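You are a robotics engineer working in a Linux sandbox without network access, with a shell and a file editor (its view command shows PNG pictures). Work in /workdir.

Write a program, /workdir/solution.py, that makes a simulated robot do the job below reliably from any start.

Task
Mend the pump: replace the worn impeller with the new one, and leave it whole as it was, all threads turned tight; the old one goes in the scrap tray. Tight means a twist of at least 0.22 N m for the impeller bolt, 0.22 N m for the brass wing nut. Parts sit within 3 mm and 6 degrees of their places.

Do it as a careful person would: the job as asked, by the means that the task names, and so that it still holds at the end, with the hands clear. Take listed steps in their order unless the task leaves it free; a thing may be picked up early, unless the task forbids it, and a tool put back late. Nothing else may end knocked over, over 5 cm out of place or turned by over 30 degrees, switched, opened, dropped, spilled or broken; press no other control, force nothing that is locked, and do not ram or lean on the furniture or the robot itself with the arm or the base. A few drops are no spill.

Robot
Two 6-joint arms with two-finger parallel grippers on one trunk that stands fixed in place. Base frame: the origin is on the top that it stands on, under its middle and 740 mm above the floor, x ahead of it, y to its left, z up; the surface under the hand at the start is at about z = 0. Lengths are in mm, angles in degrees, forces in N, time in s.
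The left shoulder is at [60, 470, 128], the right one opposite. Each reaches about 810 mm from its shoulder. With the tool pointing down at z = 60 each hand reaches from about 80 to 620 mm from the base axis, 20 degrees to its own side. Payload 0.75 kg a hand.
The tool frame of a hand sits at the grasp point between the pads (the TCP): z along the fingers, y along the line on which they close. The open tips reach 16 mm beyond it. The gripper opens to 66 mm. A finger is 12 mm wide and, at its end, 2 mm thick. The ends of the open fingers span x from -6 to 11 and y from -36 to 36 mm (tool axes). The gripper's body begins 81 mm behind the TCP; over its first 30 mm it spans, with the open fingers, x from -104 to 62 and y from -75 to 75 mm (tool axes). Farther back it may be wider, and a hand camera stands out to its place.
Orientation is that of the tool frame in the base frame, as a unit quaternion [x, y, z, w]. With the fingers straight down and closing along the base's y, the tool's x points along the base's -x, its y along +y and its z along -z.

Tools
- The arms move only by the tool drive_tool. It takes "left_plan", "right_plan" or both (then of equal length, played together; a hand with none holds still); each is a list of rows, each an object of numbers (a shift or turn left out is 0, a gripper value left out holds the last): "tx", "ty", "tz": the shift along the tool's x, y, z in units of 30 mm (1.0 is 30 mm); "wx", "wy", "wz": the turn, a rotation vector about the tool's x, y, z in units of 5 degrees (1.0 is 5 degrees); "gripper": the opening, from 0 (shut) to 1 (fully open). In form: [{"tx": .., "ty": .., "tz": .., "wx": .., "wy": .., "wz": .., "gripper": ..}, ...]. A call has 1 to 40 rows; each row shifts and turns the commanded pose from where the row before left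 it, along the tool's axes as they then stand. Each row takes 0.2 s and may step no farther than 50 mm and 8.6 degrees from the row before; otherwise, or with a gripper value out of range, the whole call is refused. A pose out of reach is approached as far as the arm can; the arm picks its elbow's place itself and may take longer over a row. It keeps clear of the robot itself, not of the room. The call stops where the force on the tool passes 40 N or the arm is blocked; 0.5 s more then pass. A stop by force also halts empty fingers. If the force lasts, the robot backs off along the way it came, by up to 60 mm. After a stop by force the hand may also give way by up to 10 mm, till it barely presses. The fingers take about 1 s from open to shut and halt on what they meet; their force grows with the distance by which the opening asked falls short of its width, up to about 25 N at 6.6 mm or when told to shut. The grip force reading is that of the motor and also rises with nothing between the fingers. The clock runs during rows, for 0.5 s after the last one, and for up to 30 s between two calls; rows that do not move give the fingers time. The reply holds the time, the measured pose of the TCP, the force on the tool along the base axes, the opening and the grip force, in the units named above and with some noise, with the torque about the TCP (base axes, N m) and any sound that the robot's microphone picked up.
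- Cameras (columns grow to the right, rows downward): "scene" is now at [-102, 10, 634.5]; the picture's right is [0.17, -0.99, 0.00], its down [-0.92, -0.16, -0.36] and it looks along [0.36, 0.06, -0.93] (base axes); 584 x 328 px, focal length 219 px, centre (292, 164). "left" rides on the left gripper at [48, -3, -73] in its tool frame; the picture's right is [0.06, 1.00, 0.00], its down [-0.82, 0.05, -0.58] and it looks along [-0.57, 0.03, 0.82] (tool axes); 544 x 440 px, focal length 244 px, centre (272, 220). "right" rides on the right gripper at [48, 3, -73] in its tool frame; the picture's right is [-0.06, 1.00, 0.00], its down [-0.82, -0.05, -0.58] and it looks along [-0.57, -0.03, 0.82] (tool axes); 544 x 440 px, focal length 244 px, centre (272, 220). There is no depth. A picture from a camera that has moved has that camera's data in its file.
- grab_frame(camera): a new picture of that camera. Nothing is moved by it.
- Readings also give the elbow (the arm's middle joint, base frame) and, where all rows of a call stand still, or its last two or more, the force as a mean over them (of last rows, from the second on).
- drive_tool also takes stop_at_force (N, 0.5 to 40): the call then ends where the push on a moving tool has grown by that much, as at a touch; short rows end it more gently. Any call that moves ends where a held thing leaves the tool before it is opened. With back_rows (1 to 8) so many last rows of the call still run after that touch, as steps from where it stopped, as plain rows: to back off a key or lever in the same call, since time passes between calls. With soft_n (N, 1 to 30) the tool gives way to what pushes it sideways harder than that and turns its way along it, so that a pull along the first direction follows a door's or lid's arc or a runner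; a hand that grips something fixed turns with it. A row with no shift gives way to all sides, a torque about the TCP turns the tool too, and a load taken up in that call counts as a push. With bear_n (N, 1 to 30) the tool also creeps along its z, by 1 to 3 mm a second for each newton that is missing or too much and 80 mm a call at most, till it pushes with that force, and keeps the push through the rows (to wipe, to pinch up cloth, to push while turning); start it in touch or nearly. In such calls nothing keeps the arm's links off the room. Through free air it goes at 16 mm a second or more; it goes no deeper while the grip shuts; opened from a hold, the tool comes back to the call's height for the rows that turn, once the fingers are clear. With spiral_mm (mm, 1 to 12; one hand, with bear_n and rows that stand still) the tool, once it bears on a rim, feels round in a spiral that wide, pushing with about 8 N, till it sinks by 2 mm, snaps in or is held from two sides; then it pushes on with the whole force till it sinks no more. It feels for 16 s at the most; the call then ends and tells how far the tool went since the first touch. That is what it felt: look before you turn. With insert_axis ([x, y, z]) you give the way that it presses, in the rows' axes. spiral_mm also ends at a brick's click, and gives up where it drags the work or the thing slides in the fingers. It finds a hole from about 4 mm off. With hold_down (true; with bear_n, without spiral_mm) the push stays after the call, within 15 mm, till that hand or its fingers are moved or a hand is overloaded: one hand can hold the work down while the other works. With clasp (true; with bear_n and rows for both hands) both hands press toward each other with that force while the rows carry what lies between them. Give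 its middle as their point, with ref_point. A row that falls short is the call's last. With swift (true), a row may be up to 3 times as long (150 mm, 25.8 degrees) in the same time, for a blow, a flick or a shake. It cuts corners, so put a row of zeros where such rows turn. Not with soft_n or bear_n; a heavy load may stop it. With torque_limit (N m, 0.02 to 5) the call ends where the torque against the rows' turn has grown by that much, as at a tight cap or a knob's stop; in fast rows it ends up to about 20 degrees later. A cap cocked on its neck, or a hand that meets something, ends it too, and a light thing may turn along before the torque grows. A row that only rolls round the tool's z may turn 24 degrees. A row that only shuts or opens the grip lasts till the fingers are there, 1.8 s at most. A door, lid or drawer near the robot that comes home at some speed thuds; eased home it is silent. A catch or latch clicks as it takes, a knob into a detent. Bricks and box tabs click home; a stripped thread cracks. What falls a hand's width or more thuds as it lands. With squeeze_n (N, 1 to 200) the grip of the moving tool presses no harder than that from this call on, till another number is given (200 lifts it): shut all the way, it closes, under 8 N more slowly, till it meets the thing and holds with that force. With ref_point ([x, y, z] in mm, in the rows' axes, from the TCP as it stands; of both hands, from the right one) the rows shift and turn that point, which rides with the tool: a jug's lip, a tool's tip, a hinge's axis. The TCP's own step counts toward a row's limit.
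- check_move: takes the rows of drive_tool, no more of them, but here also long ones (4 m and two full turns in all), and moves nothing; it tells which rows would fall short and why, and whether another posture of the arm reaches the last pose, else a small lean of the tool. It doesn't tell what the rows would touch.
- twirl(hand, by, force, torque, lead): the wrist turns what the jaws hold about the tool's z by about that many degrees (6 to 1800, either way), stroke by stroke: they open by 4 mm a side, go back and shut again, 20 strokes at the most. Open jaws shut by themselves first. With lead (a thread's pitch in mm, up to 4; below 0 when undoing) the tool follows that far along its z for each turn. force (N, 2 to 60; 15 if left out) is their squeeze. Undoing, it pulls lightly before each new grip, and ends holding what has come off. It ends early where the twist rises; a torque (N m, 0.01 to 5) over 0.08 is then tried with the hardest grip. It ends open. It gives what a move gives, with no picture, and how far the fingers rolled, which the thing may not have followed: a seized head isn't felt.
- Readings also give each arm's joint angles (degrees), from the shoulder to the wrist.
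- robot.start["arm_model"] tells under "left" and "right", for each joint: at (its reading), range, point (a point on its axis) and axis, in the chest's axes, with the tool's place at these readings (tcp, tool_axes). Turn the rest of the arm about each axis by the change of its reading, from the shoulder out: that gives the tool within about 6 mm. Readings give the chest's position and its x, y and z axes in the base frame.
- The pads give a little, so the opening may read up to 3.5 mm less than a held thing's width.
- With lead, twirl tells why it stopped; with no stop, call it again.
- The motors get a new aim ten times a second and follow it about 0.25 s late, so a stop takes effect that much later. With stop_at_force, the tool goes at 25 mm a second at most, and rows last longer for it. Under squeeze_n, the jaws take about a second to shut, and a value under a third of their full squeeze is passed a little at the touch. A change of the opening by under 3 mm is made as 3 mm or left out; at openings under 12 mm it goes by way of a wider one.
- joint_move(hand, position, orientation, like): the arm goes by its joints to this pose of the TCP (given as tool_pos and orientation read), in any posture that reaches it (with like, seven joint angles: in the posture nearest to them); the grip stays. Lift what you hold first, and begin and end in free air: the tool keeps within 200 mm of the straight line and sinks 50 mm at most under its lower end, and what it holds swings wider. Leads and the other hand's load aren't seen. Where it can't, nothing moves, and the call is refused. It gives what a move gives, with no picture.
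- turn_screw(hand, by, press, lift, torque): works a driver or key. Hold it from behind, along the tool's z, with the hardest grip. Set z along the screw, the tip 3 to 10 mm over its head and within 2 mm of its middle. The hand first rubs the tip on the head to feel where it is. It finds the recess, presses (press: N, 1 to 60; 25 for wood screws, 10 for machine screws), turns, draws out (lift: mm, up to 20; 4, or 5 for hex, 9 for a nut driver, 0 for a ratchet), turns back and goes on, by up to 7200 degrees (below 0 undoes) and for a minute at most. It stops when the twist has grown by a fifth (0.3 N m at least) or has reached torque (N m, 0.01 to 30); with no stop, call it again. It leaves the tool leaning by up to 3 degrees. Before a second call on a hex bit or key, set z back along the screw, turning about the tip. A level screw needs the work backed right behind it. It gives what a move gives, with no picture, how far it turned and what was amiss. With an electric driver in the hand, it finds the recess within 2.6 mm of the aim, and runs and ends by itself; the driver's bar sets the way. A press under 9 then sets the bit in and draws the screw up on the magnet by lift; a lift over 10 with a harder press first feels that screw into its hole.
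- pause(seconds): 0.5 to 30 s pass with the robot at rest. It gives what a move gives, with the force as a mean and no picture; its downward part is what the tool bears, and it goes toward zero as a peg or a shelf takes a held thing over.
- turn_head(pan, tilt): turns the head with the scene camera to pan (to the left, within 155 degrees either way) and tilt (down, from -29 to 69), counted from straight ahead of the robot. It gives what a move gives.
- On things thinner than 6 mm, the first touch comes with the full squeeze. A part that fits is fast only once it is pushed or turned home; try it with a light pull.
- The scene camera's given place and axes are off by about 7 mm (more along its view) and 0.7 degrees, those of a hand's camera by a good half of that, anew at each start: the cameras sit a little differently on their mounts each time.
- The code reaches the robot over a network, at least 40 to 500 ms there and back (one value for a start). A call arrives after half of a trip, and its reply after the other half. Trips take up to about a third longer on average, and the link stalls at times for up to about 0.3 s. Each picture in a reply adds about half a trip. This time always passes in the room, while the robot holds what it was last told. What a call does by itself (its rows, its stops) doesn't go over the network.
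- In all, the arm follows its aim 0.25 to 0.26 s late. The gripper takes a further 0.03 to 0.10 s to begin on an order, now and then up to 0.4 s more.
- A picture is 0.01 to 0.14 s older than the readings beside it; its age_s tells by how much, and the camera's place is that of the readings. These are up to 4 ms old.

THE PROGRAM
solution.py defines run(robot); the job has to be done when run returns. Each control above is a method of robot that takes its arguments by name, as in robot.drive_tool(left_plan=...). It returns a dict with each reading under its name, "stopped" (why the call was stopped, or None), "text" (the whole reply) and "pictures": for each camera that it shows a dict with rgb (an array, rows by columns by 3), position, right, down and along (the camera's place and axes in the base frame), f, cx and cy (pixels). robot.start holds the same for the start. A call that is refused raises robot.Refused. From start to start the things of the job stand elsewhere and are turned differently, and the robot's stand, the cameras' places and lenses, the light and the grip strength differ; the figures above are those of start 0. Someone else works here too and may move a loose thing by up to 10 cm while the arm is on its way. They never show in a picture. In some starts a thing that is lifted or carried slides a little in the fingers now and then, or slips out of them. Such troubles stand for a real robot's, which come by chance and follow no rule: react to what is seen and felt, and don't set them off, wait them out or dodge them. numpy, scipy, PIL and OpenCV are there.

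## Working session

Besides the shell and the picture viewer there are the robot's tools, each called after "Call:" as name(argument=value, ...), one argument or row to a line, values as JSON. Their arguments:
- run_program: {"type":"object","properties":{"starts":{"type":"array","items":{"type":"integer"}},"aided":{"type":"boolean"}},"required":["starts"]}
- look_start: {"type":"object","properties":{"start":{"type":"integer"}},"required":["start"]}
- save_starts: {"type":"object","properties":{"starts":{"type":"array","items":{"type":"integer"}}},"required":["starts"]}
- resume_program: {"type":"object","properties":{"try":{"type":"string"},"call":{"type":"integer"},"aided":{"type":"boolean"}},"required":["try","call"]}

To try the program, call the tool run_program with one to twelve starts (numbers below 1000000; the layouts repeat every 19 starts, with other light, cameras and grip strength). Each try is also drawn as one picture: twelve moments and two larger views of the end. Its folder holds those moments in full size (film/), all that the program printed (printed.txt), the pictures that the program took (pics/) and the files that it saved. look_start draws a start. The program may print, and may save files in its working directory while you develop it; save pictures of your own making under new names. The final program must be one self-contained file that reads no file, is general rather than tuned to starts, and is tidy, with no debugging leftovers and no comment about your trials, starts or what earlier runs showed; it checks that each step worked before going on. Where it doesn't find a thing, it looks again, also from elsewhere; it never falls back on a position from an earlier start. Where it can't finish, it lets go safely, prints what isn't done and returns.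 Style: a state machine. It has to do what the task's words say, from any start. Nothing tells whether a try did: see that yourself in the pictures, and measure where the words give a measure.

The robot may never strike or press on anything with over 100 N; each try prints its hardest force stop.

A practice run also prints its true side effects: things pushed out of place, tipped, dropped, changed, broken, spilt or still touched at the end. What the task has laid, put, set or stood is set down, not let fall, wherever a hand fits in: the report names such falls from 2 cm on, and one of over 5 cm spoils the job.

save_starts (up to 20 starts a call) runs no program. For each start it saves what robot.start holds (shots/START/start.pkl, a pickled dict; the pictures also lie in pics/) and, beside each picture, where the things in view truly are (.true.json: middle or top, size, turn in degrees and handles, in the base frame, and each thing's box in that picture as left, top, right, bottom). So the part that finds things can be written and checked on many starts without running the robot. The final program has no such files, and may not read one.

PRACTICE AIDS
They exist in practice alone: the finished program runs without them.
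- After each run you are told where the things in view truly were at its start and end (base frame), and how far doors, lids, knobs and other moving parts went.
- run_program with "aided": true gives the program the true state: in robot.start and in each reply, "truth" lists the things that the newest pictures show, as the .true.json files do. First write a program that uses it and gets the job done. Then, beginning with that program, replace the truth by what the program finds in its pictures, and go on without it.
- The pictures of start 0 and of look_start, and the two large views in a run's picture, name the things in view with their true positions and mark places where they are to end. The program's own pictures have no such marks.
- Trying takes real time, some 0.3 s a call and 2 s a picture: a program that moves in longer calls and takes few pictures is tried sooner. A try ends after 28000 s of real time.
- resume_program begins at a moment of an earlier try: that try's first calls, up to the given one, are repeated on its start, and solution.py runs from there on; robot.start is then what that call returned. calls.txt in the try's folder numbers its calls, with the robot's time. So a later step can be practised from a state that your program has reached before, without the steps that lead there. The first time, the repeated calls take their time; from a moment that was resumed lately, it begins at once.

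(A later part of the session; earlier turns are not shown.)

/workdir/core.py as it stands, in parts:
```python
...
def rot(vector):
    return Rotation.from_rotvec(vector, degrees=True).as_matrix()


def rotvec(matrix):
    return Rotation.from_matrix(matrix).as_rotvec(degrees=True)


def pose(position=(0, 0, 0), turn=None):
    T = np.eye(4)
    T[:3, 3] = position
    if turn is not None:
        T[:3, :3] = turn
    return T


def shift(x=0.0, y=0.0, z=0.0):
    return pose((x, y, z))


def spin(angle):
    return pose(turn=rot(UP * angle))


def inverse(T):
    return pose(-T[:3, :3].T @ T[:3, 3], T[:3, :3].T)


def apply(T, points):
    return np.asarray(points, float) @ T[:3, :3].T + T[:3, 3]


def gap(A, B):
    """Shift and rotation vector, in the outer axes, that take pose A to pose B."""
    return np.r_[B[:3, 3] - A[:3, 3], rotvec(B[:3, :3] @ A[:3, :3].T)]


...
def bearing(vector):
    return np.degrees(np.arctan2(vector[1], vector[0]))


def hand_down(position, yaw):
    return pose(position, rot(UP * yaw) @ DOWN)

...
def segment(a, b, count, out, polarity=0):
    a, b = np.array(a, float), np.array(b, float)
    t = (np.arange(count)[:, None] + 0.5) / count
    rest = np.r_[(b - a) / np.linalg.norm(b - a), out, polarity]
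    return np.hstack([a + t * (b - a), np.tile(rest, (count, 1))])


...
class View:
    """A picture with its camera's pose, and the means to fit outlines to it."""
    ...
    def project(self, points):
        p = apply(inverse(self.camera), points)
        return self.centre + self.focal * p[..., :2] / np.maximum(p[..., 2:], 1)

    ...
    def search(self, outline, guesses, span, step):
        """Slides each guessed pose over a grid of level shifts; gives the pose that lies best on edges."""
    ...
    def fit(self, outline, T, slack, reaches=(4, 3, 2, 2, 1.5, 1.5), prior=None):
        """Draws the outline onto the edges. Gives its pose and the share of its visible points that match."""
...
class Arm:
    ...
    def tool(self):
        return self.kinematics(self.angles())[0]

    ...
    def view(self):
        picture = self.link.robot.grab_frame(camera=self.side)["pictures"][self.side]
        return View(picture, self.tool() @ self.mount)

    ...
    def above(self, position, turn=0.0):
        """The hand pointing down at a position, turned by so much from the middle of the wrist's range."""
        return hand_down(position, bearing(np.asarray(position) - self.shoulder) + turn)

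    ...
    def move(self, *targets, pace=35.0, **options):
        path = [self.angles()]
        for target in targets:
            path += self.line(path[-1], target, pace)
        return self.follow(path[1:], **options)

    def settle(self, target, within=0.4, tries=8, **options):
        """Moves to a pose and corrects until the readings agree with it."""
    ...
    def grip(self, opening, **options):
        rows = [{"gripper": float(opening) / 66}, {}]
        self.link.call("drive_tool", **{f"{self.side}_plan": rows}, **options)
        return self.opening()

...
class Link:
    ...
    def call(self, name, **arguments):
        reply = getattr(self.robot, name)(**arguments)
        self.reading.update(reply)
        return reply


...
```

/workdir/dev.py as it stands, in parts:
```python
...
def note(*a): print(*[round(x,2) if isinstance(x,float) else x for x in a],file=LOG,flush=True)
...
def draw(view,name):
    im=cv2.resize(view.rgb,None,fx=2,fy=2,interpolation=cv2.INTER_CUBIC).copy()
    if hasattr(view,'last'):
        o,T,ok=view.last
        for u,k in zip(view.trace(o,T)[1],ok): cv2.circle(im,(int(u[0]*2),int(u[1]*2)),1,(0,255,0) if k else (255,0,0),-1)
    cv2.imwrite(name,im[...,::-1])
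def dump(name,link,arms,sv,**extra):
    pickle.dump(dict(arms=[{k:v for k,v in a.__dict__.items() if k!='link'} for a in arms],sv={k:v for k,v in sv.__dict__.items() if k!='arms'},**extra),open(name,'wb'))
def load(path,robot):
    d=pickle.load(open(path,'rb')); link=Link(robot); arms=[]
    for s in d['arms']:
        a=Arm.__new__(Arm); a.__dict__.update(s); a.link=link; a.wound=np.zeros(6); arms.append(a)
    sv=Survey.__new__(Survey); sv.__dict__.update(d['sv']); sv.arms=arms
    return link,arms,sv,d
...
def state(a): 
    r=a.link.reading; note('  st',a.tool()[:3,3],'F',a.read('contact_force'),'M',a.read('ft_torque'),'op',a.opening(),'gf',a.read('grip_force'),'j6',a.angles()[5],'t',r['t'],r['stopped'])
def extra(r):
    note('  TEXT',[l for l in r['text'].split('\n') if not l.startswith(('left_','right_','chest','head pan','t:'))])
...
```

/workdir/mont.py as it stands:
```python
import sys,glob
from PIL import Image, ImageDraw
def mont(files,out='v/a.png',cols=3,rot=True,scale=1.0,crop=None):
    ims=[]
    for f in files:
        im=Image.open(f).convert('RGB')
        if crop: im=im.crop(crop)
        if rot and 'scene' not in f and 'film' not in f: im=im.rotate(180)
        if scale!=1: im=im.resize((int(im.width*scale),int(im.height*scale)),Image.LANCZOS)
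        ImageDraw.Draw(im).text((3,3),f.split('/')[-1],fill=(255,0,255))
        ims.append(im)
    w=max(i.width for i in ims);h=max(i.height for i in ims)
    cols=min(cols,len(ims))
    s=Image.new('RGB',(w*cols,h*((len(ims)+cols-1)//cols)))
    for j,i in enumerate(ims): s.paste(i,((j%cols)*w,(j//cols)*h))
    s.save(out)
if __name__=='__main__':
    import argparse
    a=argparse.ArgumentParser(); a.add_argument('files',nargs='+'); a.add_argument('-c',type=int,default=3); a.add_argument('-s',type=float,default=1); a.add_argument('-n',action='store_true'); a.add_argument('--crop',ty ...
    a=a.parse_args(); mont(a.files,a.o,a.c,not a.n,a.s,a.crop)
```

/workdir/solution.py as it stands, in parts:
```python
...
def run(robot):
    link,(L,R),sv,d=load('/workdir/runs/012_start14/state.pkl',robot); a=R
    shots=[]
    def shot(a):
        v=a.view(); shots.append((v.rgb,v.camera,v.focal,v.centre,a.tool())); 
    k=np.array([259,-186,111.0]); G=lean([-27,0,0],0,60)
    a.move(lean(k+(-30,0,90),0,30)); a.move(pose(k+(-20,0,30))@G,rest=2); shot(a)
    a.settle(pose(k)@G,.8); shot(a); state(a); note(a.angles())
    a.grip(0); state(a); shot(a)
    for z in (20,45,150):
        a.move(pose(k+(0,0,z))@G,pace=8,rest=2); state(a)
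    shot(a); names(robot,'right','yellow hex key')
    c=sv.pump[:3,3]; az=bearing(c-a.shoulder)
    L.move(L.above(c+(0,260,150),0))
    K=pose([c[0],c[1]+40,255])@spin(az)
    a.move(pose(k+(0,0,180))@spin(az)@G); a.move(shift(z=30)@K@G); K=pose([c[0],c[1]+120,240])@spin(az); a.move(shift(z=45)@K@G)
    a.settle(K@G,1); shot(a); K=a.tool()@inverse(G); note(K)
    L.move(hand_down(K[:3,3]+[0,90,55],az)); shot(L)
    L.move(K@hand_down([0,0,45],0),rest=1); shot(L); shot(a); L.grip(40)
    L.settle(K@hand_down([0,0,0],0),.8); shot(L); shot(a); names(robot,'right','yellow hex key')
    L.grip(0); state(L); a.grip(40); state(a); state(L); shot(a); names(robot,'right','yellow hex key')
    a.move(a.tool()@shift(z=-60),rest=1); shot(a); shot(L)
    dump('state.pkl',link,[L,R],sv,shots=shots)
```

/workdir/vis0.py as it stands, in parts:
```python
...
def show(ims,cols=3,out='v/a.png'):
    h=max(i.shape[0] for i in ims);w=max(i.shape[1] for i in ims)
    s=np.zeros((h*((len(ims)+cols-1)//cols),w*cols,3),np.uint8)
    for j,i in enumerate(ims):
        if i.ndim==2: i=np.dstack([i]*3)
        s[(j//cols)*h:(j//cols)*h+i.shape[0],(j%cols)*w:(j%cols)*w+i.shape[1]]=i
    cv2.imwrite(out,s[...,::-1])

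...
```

View /workdir/v/a.png

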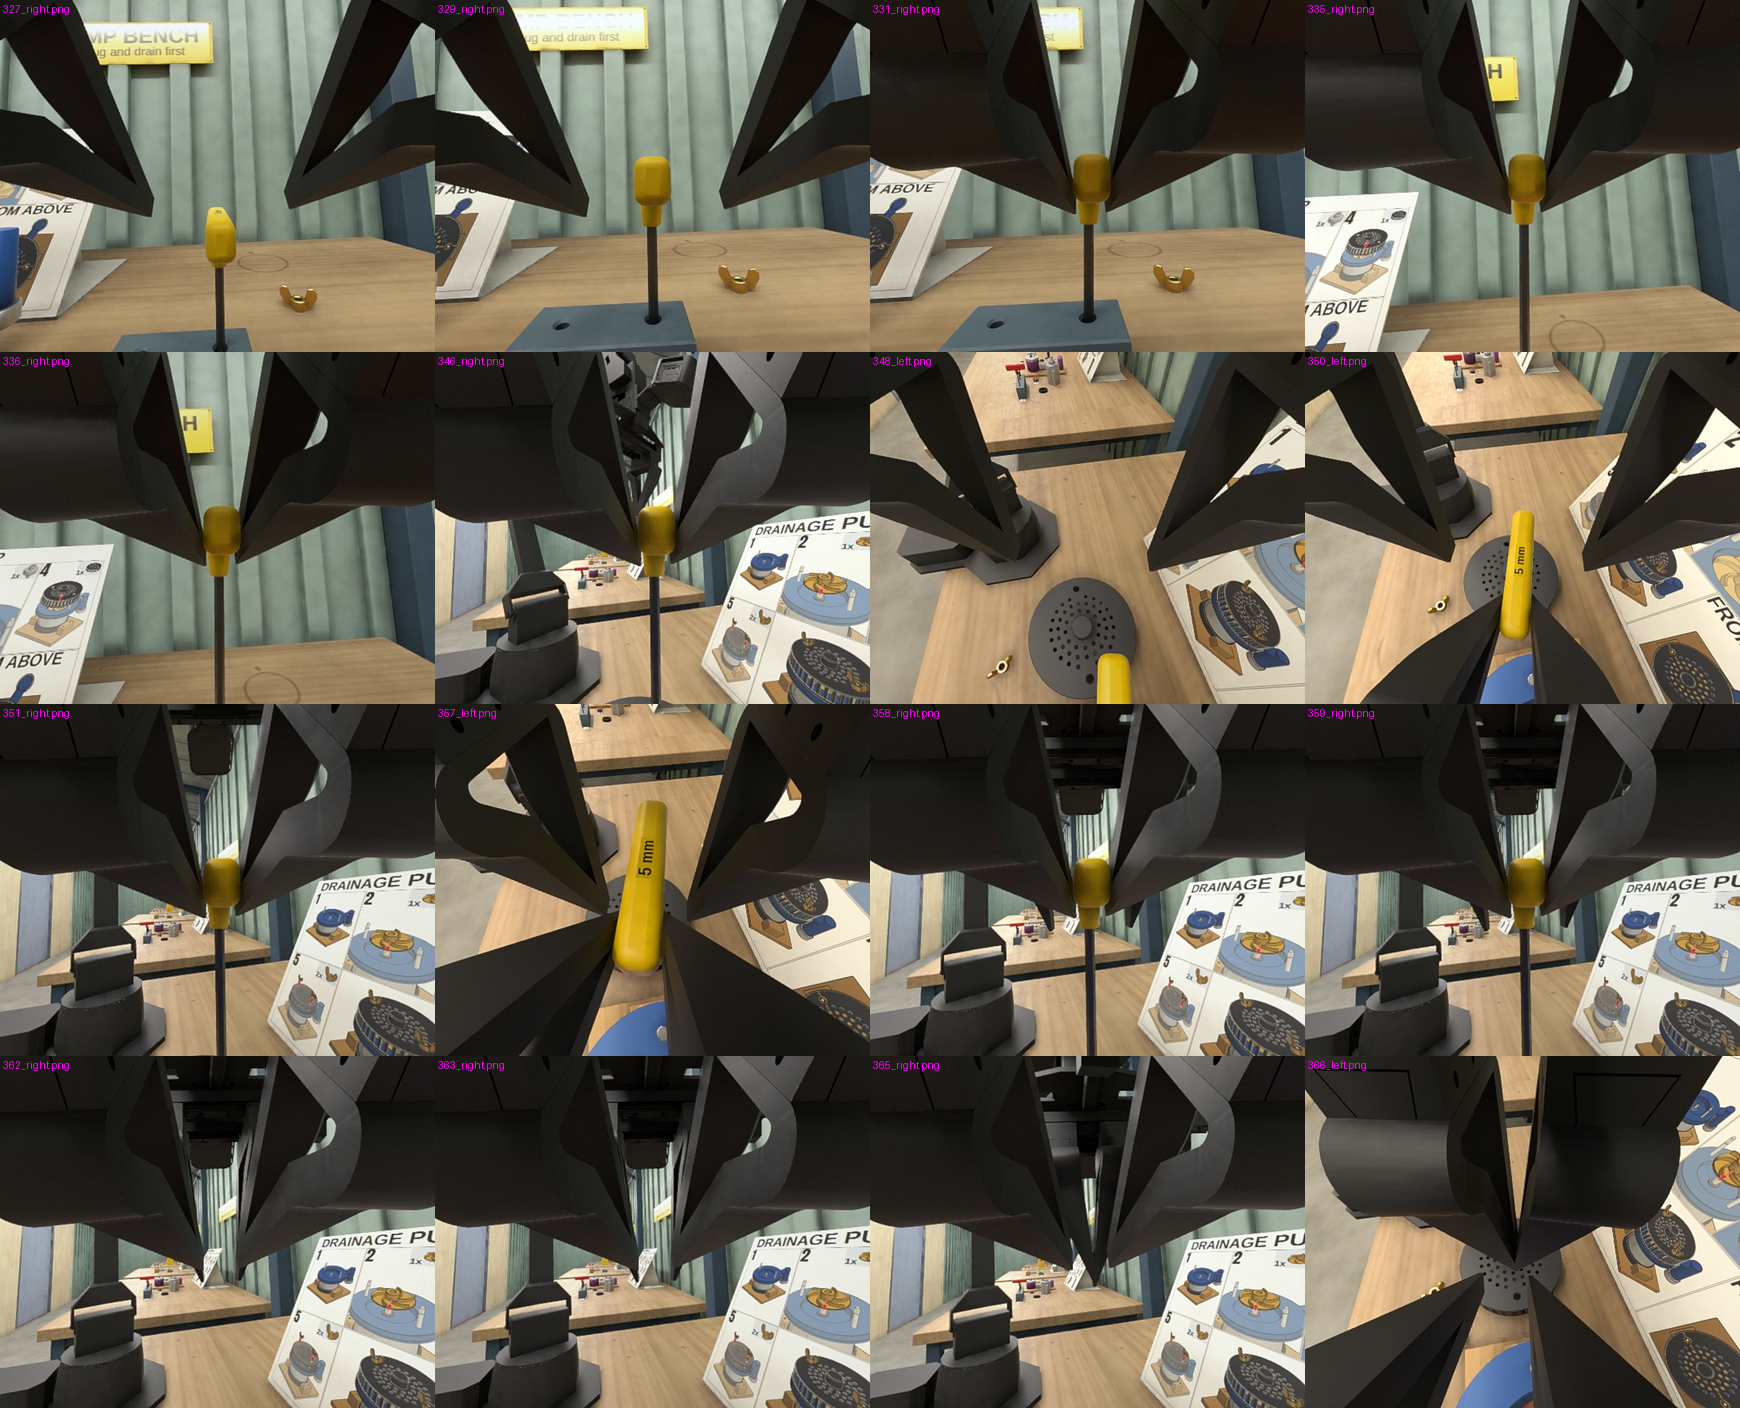

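```bash
cd /workdir && sed -i 's/G=lean(\[-27,0,0\],0,60)/G=lean([-36,0,3],0,60)/; s/L.grip(0); state(L); a.grip(40);/assert L.grip(0)<14.4; state(L); a.grip(30);/' solution.py
```

```text
(no output)
```

Call:
resume_program(
  try="012_start14",
  call=277,
  aided=true,
)

```text
start 14: the program ran to its end; ended at 509 s after 48 calls; force stops 0; side effects: pump key is still touched; picture: runs/021_start14/film.png
truly, at the start (base frame, mm): new impeller middle [122.0, -127.0, 10.0], turned -100.0 degrees; pump strainer middle [190.0, 50.0, 134.0], turned -90.0 degrees; brass wing nut middle [190.0, 112.0, 154.0], turned -90.0 degrees; brass wing nut middle [190.0, -12.0, 154.0], turned -90.0 degrees; worn impeller middle [190.0, 50.0, 108.0], turned -90.0 degrees; scrap tray top [63.0, -282.0, 4.0], turned 75.0 degrees; yellow hex key middle [259.0, -186.0, 62.0], turned 0.0 degrees; leaflet middle [446.0, 203.0, 133.0], turned -88.0 degrees; scrap tray middle [63.0, -282.0, 15.0], turned -105.0 degrees
truly, at the end (base frame, mm): new impeller middle [122.0, -127.0, 10.0], turned -100.0 degrees; pump strainer middle [185.0, 257.0, 26.0], turned -90.0 degrees; brass wing nut middle [58.0, 232.0, 12.0], turned -148.0 degrees; worn impeller middle [190.0, 50.0, 108.0], turned -90.0 degrees; scrap tray top [63.0, -282.0, 4.0], turned 75.0 degrees; yellow hex key middle [191.0, 171.0, 190.0], turned 76.0 degrees; leaflet middle [446.0, 203.0, 133.0], turned -88.0 degrees
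```

```bash
cd /workdir && cat runs/021_start14/log.txt; tail -1 runs/021_start14/calls.txt; python mont.py $(ls runs/021_start14/pics/*.png | tail -9) -c 3 -s 0.9
```

```text
    settle 7 [-0.37 -0.55 -0.15 -0.34  0.1   0.09]
  st [ 223.37 -185.45  114.15] F [-0.2  1.8 -6.9] M [0.11 0.27 0.17] op 65.6 gf 0.1 j6 131.64 t 461.5 None
[ 91.98   2.32 132.52 -66.64  70.62 131.64]
  st [ 223.48 -185.14  114.93] F [0.5 2.1 0. ] M [0.05 0.24 0.14] op 13.9 gf 33.2 j6 131.61 t 463.6 None
  st [ 222.88 -185.73  134.44] F [ 1.9  4.  -7.6] M [ 0.18 -0.15  0.06] op 13.9 gf 32.2 j6 127.22 t 465.8 None
  st [ 222.18 -187.6   157.71] F [ 1.3 -0.9 -8.6] M [0.13 0.1  0.21] op 13.9 gf 33.0 j6 121.7 t 467.7 None
  st [ 222.41 -184.5   262.57] F [ 1.8 -0.3 -8. ] M [ 0.15 -0.05  0.25] op 13.9 gf 33.1 j6 102.82 t 471.6 None
yellow hex key [([257.0, -184.0, 210.0], 1.0, 2, [151.0, 270.0])]
    settle 6 [-0.79  0.04 -0.29 -0.03  0.22  0.12]
[[  0.25  -0.97  -0.   193.27]
 [  0.97   0.25  -0.   171.15]
 [  0.    -0.     1.   240.35]
 [  0.     0.     0.     1.  ]]
    settle 2 [-0.45 -0.27  0.38 -0.01  0.   -0.2 ]
yellow hex key [([192.0, 171.0, 190.0], 76.0, 1, [131.0, 249.0])]
  st [193.05 171.41 240.2 ] F [ 2.9 -8.4 -0.1] M [ 0.16 -0.12 -0.03] op 13.9 gf 32.9 j6 141.86 t 503.9 None
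  st [183.76 134.61 243.65] F [0.5 0.8 0.2] M [0.03 0.06 0.02] op 29.9 gf 0.0 j6 11.72 t 506.2 None
  st [192.86 171.5  240.39] F [ 2.8 -6.6  0.2] M [-0.21 -0.16 -0.06] op 13.9 gf 33.0 j6 141.74 t 506.2 None
yellow hex key [([191.0, 171.0, 190.0], 76.0, 1, [131.0, 249.0])]
325 508.5 s grab_frame
```

View /workdir/v/a.png

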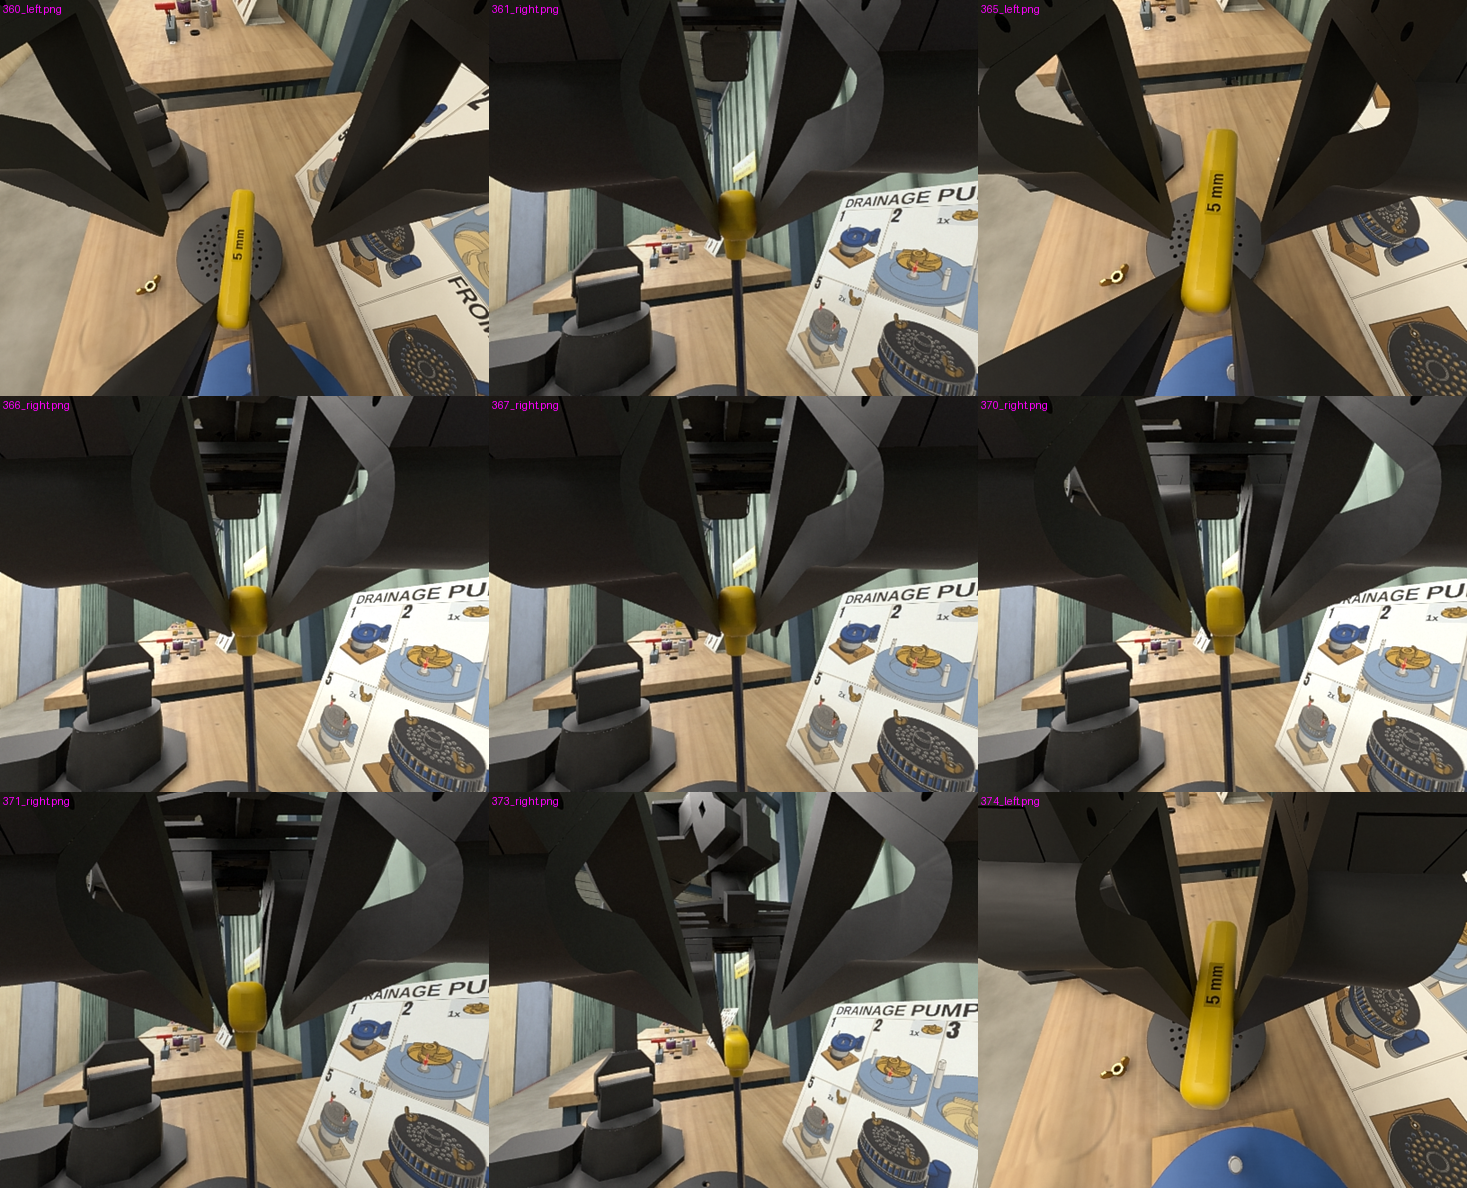

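```bash
cd /workdir
cat > solution.py <<'EOF'
import sys; sys.path.insert(0,'/workdir')
from dev import *
def lean(p,yaw,th): return hand_down(p,yaw)@pose(turn=rot([0,-th,0]))
def run(robot):
    link,(L,R),sv,d=load('/workdir/runs/021_start14/state.pkl',robot); a=L
    shots=[]
    def shot(a):
        v=a.view(); shots.append((v.rgb,v.camera,v.focal,v.centre,a.tool())); 
    def both():
        v=robot.grab_frame(camera='right'); note([(t['centre'],t['yaw'],t['tilt'],t['foot_top_z']) for t in v['truth'] if t['name'] in('yellow hex key','impeller bolt','worn impeller')])
    c=sv.pump[:3,3]-[0,0,11]; az=bearing(c-R.shoulder)
    R.move(lean(c+[-15,-60,110],az,60)); R.move(lean(c+[-20,-85,25],az,45)); R.grip(66)
    L.move(shift(z=35)@L.tool()); L.move(L.above(c+[0,0,135],0)); shot(R)
    L.move(L.above(c+[0,0,120],90)); shot(R)
    L.settle(L.above(c+[0,0,114],0),.7); shot(R); both(); state(L)
    r=link.call('turn_screw',hand='left',by=-360,press=10,lift=5); extra(r); state(L); both(); shot(R)
    dump('state.pkl',link,[L,R],sv,shots=shots)
EOF
```

```text
(no output)
```

Call:
resume_program(
  try="021_start14",
  call=325,
  aided=true,
)

```text
start 14: the program ran to its end; ended at 557 s after 21 calls; force stops 0; side effects: pump key is still touched; picture: runs/022_start14/film.png
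truly, at the start (base frame, mm): new impeller middle [122.0, -127.0, 10.0], turned -100.0 degrees; pump strainer middle [190.0, 50.0, 134.0], turned -90.0 degrees; brass wing nut middle [190.0, 112.0, 154.0], turned -90.0 degrees; brass wing nut middle [190.0, -12.0, 154.0], turned -90.0 degrees; worn impeller middle [190.0, 50.0, 108.0], turned -90.0 degrees; scrap tray top [63.0, -282.0, 4.0], turned 75.0 degrees; yellow hex key middle [259.0, -186.0, 62.0], turned 0.0 degrees; leaflet middle [446.0, 203.0, 133.0], turned -88.0 degrees; scrap tray middle [63.0, -282.0, 15.0], turned -105.0 degrees
truly, at the end (base frame, mm): new impeller middle [122.0, -127.0, 10.0], turned -100.0 degrees; pump strainer middle [185.0, 257.0, 26.0], turned -90.0 degrees; impeller bolt middle [190.0, 50.0, 120.0], turned -90.0 degrees; brass wing nut middle [58.0, 232.0, 12.0], turned -148.0 degrees; worn impeller middle [190.0, 50.0, 108.0], turned -90.0 degrees; scrap tray top [63.0, -282.0, 4.0], turned 75.0 degrees; yellow hex key middle [192.0, 48.0, 184.0], turned -69.0 degrees; scrap tray middle [63.0, -282.0, 15.0], turned -105.0 degrees; leaflet middle [446.0, 203.0, 133.0], turned -88.0 degrees
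```

```bash
cd /workdir && cat runs/022_start14/log.txt; tail -8 runs/022_start14/calls.txt; python mont.py $(ls runs/022_start14/pics/*.png | tail -6) -c 3 -s 0.9
```

```text
    settle 7 [ 0.34  0.02  2.44 -0.25  0.01 -0.01]
[([190.0, 50.0, 120.0], -90.0, 0, [109.0, 131.0]), ([190.0, 50.0, 108.0], -90.0, 0, [98.0, 118.0]), ([189.0, 49.0, 191.0], -72.0, 1, [133.0, 250.0])]
  st [192.05  51.19 242.7 ] F [  5.4 -17.7   7.4] M [ 0.3  -0.02  0.02] op 13.9 gf 32.5 j6 0.04 t 534.2 None
  TEXT ['turned: 0.0', 'stopped: the bit has slid off the head']
  st [188.48  77.94 224.67] F [-0.7  6.3 -8. ] M [-0.29 -0.08  0.02] op 13.9 gf 33.2 j6 -3.82 t 556.6 the bit has slid off the head
[([190.0, 50.0, 120.0], -90.0, 0, [109.0, 131.0]), ([190.0, 50.0, 108.0], -90.0, 0, [98.0, 118.0]), ([192.0, 48.0, 184.0], -69.0, 36, [114.0, 254.0])]
339 532.5 s drive_tool
340 533.4 s drive_tool
341 534.2 s drive_tool
342 534.4 s grab_frame
343 534.7 s grab_frame
344 556.6 s turn_screw
345 556.8 s grab_frame
346 557.1 s grab_frame
```

View /workdir/v/a.png

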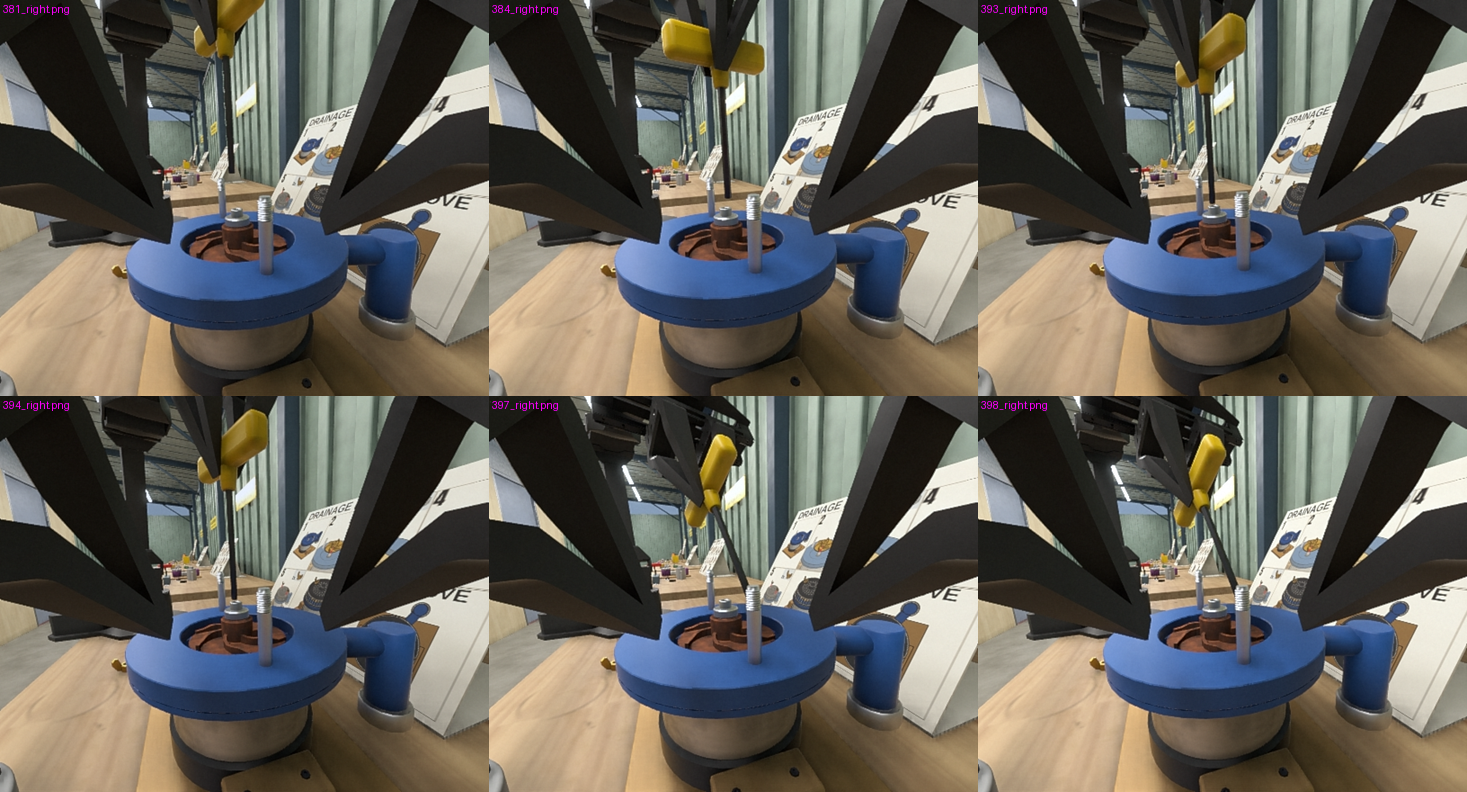

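```bash
cd /workdir
cat > solution.py <<'EOF'
import sys; sys.path.insert(0,'/workdir')
from dev import *
def run(robot):
    link,(L,R),sv,d=load('/workdir/runs/016_start14/state.pkl',robot); a=R; rel=d['rel']; c=d['c']
    def at(p,yaw): return pose(p)@spin(yaw)@inverse(rel)
    def tip(): return (a.tool()@rel)[:3,3]-c
    a.move(at(c+[0,0,40],76)); Rm=a.tool()[:3,:3]
    def rows(v,n): return [dict(zip(('tx','ty','tz'),map(float,Rm.T@np.array(v)/30/n)))]*n
    rng=np.random.default_rng(0)
    for name,n1,n2,var in (('fast',2,3,0),('slow',5,10,0),('fastvar',2,3,1.5),('slowvar',5,10,1.5)):
        out=[]; off=np.zeros(3)
        for k in range(9):
            new=rng.uniform(-1,1,3)*var
            link.call('drive_tool',right_plan=rows(np.array([10,-10,25])+new-off,3)+[{}]+rows([-10,10,-5],n1)+rows([0,0,-20],n2)); off=new
            out.append(tip()-off)
        out=np.array(out); note(name,out[1:].mean(0),out[1:].std(0)); note((out[1:]-out[1:].mean(0)).T)
        link.call('drive_tool',right_plan=rows(-off+1e-3,1))
EOF
```

```text
(no output)
```

Call:
resume_program(
  try="015_start14",
  call=312,
)

```text
start 14: the program ran to its end; ended at 621 s after 41 calls; force stops 0; side effects: pump key is still touched; picture: runs/023_start14/film.png
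truly, at the start (base frame, mm): new impeller middle [122.0, -127.0, 10.0], turned -100.0 degrees; pump strainer middle [190.0, 50.0, 134.0], turned -90.0 degrees; brass wing nut middle [190.0, 112.0, 154.0], turned -90.0 degrees; brass wing nut middle [190.0, -12.0, 154.0], turned -90.0 degrees; worn impeller middle [190.0, 50.0, 108.0], turned -90.0 degrees; scrap tray top [63.0, -282.0, 4.0], turned 75.0 degrees; yellow hex key middle [259.0, -186.0, 62.0], turned 0.0 degrees; leaflet middle [446.0, 203.0, 133.0], turned -88.0 degrees; scrap tray middle [63.0, -282.0, 15.0], turned -105.0 degrees
truly, at the end (base frame, mm): new impeller middle [122.0, -127.0, 10.0], turned -100.0 degrees; pump strainer middle [185.0, 257.0, 26.0], turned -90.0 degrees; impeller bolt middle [190.0, 50.0, 120.0], turned -90.0 degrees; brass wing nut middle [58.0, 232.0, 12.0], turned -148.0 degrees; brass wing nut middle [354.0, -276.0, 12.0], turned -113.0 degrees; worn impeller middle [190.0, 50.0, 108.0], turned -90.0 degrees; scrap tray top [63.0, -282.0, 4.0], turned 75.0 degrees; yellow hex key middle [196.0, 48.0, 204.0], turned 76.0 degrees; leaflet middle [446.0, 203.0, 133.0], turned -88.0 degrees; scrap tray middle [63.0, -282.0, 15.0], turned -105.0 degrees
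```

```bash
cd /workdir && cat runs/023_start14/log.txt
```

```text
fast [ 1.29  0.38 26.09] [0.24 0.42 1.04]
[[ 0.12 -0.41 -0.3   0.    0.4  -0.03  0.18  0.04]
 [ 0.13  0.44  0.12  0.39 -0.15 -0.03  0.11 -1.01]
 [ 0.95 -0.24  0.88  0.48 -0.23  0.26  0.45 -2.54]]
slow [ 1.21 -1.31 23.03] [0.32 0.95 1.7 ]
[[-0.35  0.1   0.26  0.15 -0.11 -0.12 -0.5   0.57]
 [ 1.43  0.82  0.71  0.48 -0.5  -0.34 -1.23 -1.38]
 [ 1.91  2.52  0.8   1.23 -1.29 -1.39 -2.09 -1.7 ]]
fastvar [ 2.22 -3.17 23.44] [0.72 0.55 2.51]
[[-1.04 -1.   -0.48  0.37  0.55  1.15  0.24  0.21]
 [ 0.18 -0.41  0.82 -0.57  0.93 -0.26 -0.49 -0.2 ]
 [-2.84 -4.59 -0.73  1.44  3.42  2.57  0.01  0.72]]
slowvar [ 3.08 -4.21 21.76] [0.45 0.53 2.44]
[[-0.68 -0.24 -0.34  0.13 -0.27  0.1   0.84  0.46]
 [ 0.57  0.62 -0.01  0.61 -0.74 -0.08 -0.76 -0.22]
 [ 2.91  0.28  2.75  3.02 -1.81 -3.01 -1.21 -2.93]]
```

```bash
cd /workdir && python - <<'EOF'
from vis0 import *
def z(f,x,y,w,h,s):
    im=cv2.imread(f)[...,::-1][::-1,::-1]
    return cv2.resize(np.ascontiguousarray(im[max(y-h,0):y+h,x-w:x+w]),None,fx=s,fy=s,interpolation=cv2.INTER_CUBIC)
show([z('runs/014_start14/pics/344_right.png',272,260,90,90,3),z('runs/021_start14/pics/365_left.png',272,250,110,110,2.5),z('runs/020_start14/pics/329_right.png',272,250,60,60,4.5)])
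EOF
```

```text
(no output)
```

View /workdir/v/a.png

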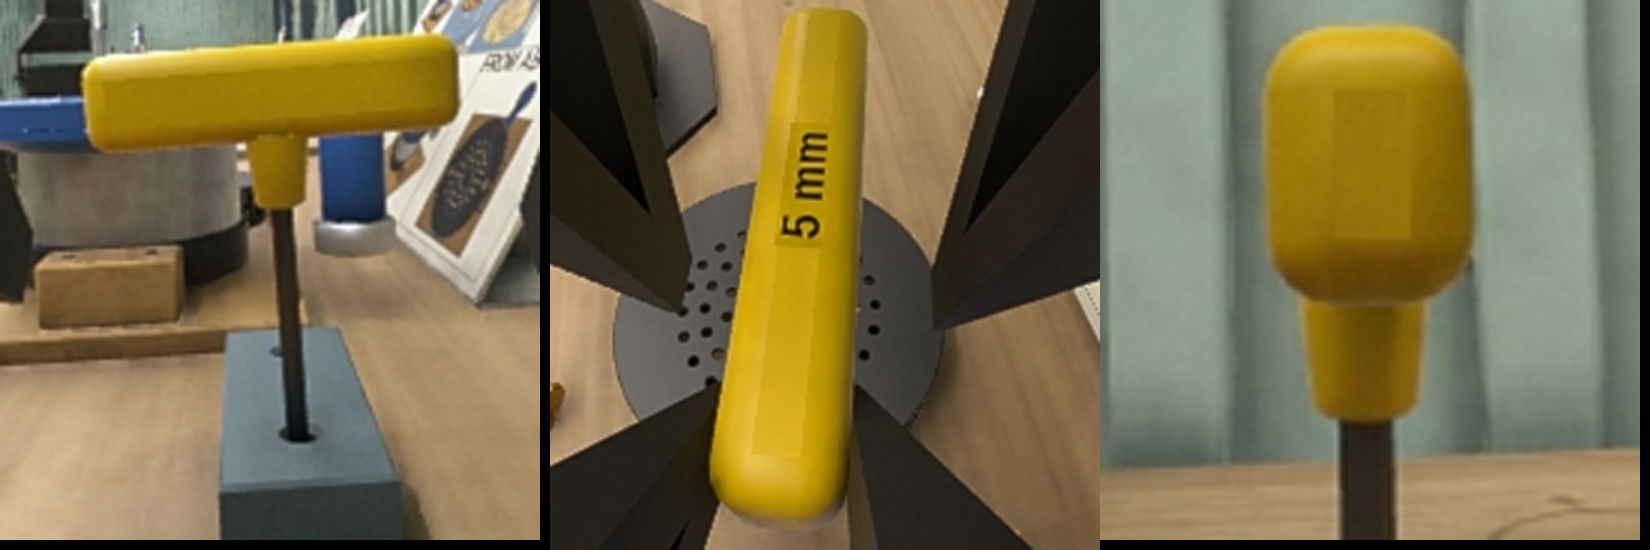

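```bash
cd /workdir && cat > t24.py <<'EOF'
from dev import *
import vis0
def V(s): return View(dict(rgb=s[0],f=s[2],cx=s[3][0],cy=s[3][1]),s[1])
def rounded_box(size,r,centre):
    k=np.arange(400)+.5; z=1-k/200; a=k*2.39996; d=np.stack([np.sqrt(1-z*z)*np.cos(a),np.sqrt(1-z*z)*np.sin(a),z],1)
    d=np.vstack([d*[x,y,w] for x in (1,-1) for y in (1,-1) for w in (1,-1)])
    return np.sign(d)*(np.array(size)/2-r)+r*d+centre
def silhouette(v,solid,T,count,polarity=0):
    uv=v.project(apply(T,solid)); h=cv2.convexHull(uv.astype(np.float32),returnPoints=False)[:,0]; h=np.r_[h,h[0]]
    s=np.r_[0,np.cumsum(np.linalg.norm(np.diff(uv[h],axis=0),axis=1))]
    def at(t): return np.stack([np.interp(t%s[-1],s,solid[h,k]) for k in range(3)],1)
    t=np.arange(count)*s[-1]/count; p=at(t); tan=at(t+1)-at(t-1); tan/=np.linalg.norm(tan,axis=1,keepdims=True)
    out=p-solid.mean(0); out/=np.linalg.norm(out,axis=1,keepdims=True)
    return np.hstack([p,tan,out,np.full((count,1),polarity)])
SHAFT=np.vstack([segment((0,s*2.89,45),(0,s*2.89,2),20,(0,s,0),1) for s in (1,-1)]+[segment((-2.5,-1.2,0),(-2.5,1.2,0),8,(0,0,-1),1)])
if __name__=='__main__':
  S=pickle.load(open('runs/014_start14/state.pkl','rb'))['shots']
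  S2=pickle.load(open('runs/015_start14/state.pkl','rb'))['shots']
  for H,r in ((20,4),(20,4.5),(20,5),(19,4.5),(21,4.5)):
    B=rounded_box((78,15,H),r,(0,0,0)); ims=[]; sh=[]
    for s in S[:6]+S[7:]+S2[:3]:
        v=V(s); T=pose([259,-186,110]); T=v.search(silhouette(v,B,T,150),[shift(z=z)@T for z in (-4,0,4)],8,.7)
        for k in range(2): T,share=v.fit(silhouette(v,B,T,150),T,[5,5,5,2,2,3])
        sh.append(share)
        if (H,r)==(20,4.5): print(share,T[:3,3],rotvec(T[:3,:3])); draw(v,'v/b.png'); ims.append(cv2.imread('v/b.png')[:600,300:800,::-1])
    print(H,r,np.mean(sh))
    if ims: vis0.show(ims[:8],4)
  B=rounded_box((78,15,20),4.5,(0,0,106))
  for s in S2[3:6]+S2[7:8]:
    v=V(s); K=s[4]@inverse(hand_down([0,0,107],0)@pose(turn=rot([0,-30,0]))); T=K
    T=v.search(silhouette(v,B,T,150),[T],4,.5)
    for k in range(2): T,share=v.fit(silhouette(v,B,T,150),T,[5,5,3,3,3,3])
    print(share,gap(K,T))
    if s is S2[4]:
        T=K@shift(5.5,2.8,0)@pose(turn=rot([1.5,-2.9,0]))
        for k in range(2): T,share=v.fit(np.vstack([SHAFT,silhouette(v,B,T,150)]),T,[5,5,3,3,3,3])
        print('  with shaft',share,gap(K,T)); draw(v,'v/b.png')
EOF
OMP_NUM_THREADS=1 python t24.py
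```

```text
20 4 0.8109090909090909
0.68 [ 260.16 -184.74  107.4 ] [ 1.47 -0.96 -0.54]
0.7666666666666667 [ 260.29 -184.8   109.04] [ 2.79 -0.74  0.15]
0.7533333333333333 [ 259.79 -184.77  108.03] [ 0.07 -2.38  0.27]
0.8866666666666667 [ 259.46 -184.59  103.48] [ 1.61  1.63 -0.02]
0.8466666666666667 [ 259.19 -184.53  104.59] [ 0.31  1.38 -0.05]
0.9 [ 261.9  -184.97  105.95] [ 5.06  1.25 -0.02]
0.92 [ 260.21 -181.51  108.63] [ 0.34 -1.17  0.02]
0.7266666666666667 [ 260.83 -181.93  110.86] [-0.1   0.07  0.11]
1.0 [ 271.85 -185.63   98.  ] [ 0.02  1.09 -0.46]
0.8333333333333334 [ 267.38 -185.33  105.79] [ 2.58 -0.43 -0.37]
0.8733333333333333 [ 261.   -185.28  109.87] [ 0.92 -2.12 -0.32]
20 4.5 0.8351515151515152
20 5 0.8393939393939394
19 4.5 0.8357575757575758
21 4.5 0.7963636363636365
0.78 [ 4.64 -0.74  0.42 -0.1  -1.35 -0.35]
0.72 [ 5.08 -1.85  0.28 -0.66 -1.63 -0.22]
  with shaft 0.7626262626262627 [ 4.78  2.93  0.39  1.79 -1.56 -0.37]
0.7466666666666667 [-6.22  4.91  0.21  1.73  3.55  0.44]
0.7866666666666666 [-2.64  5.7   0.22  2.12  1.88 -0.41]
```

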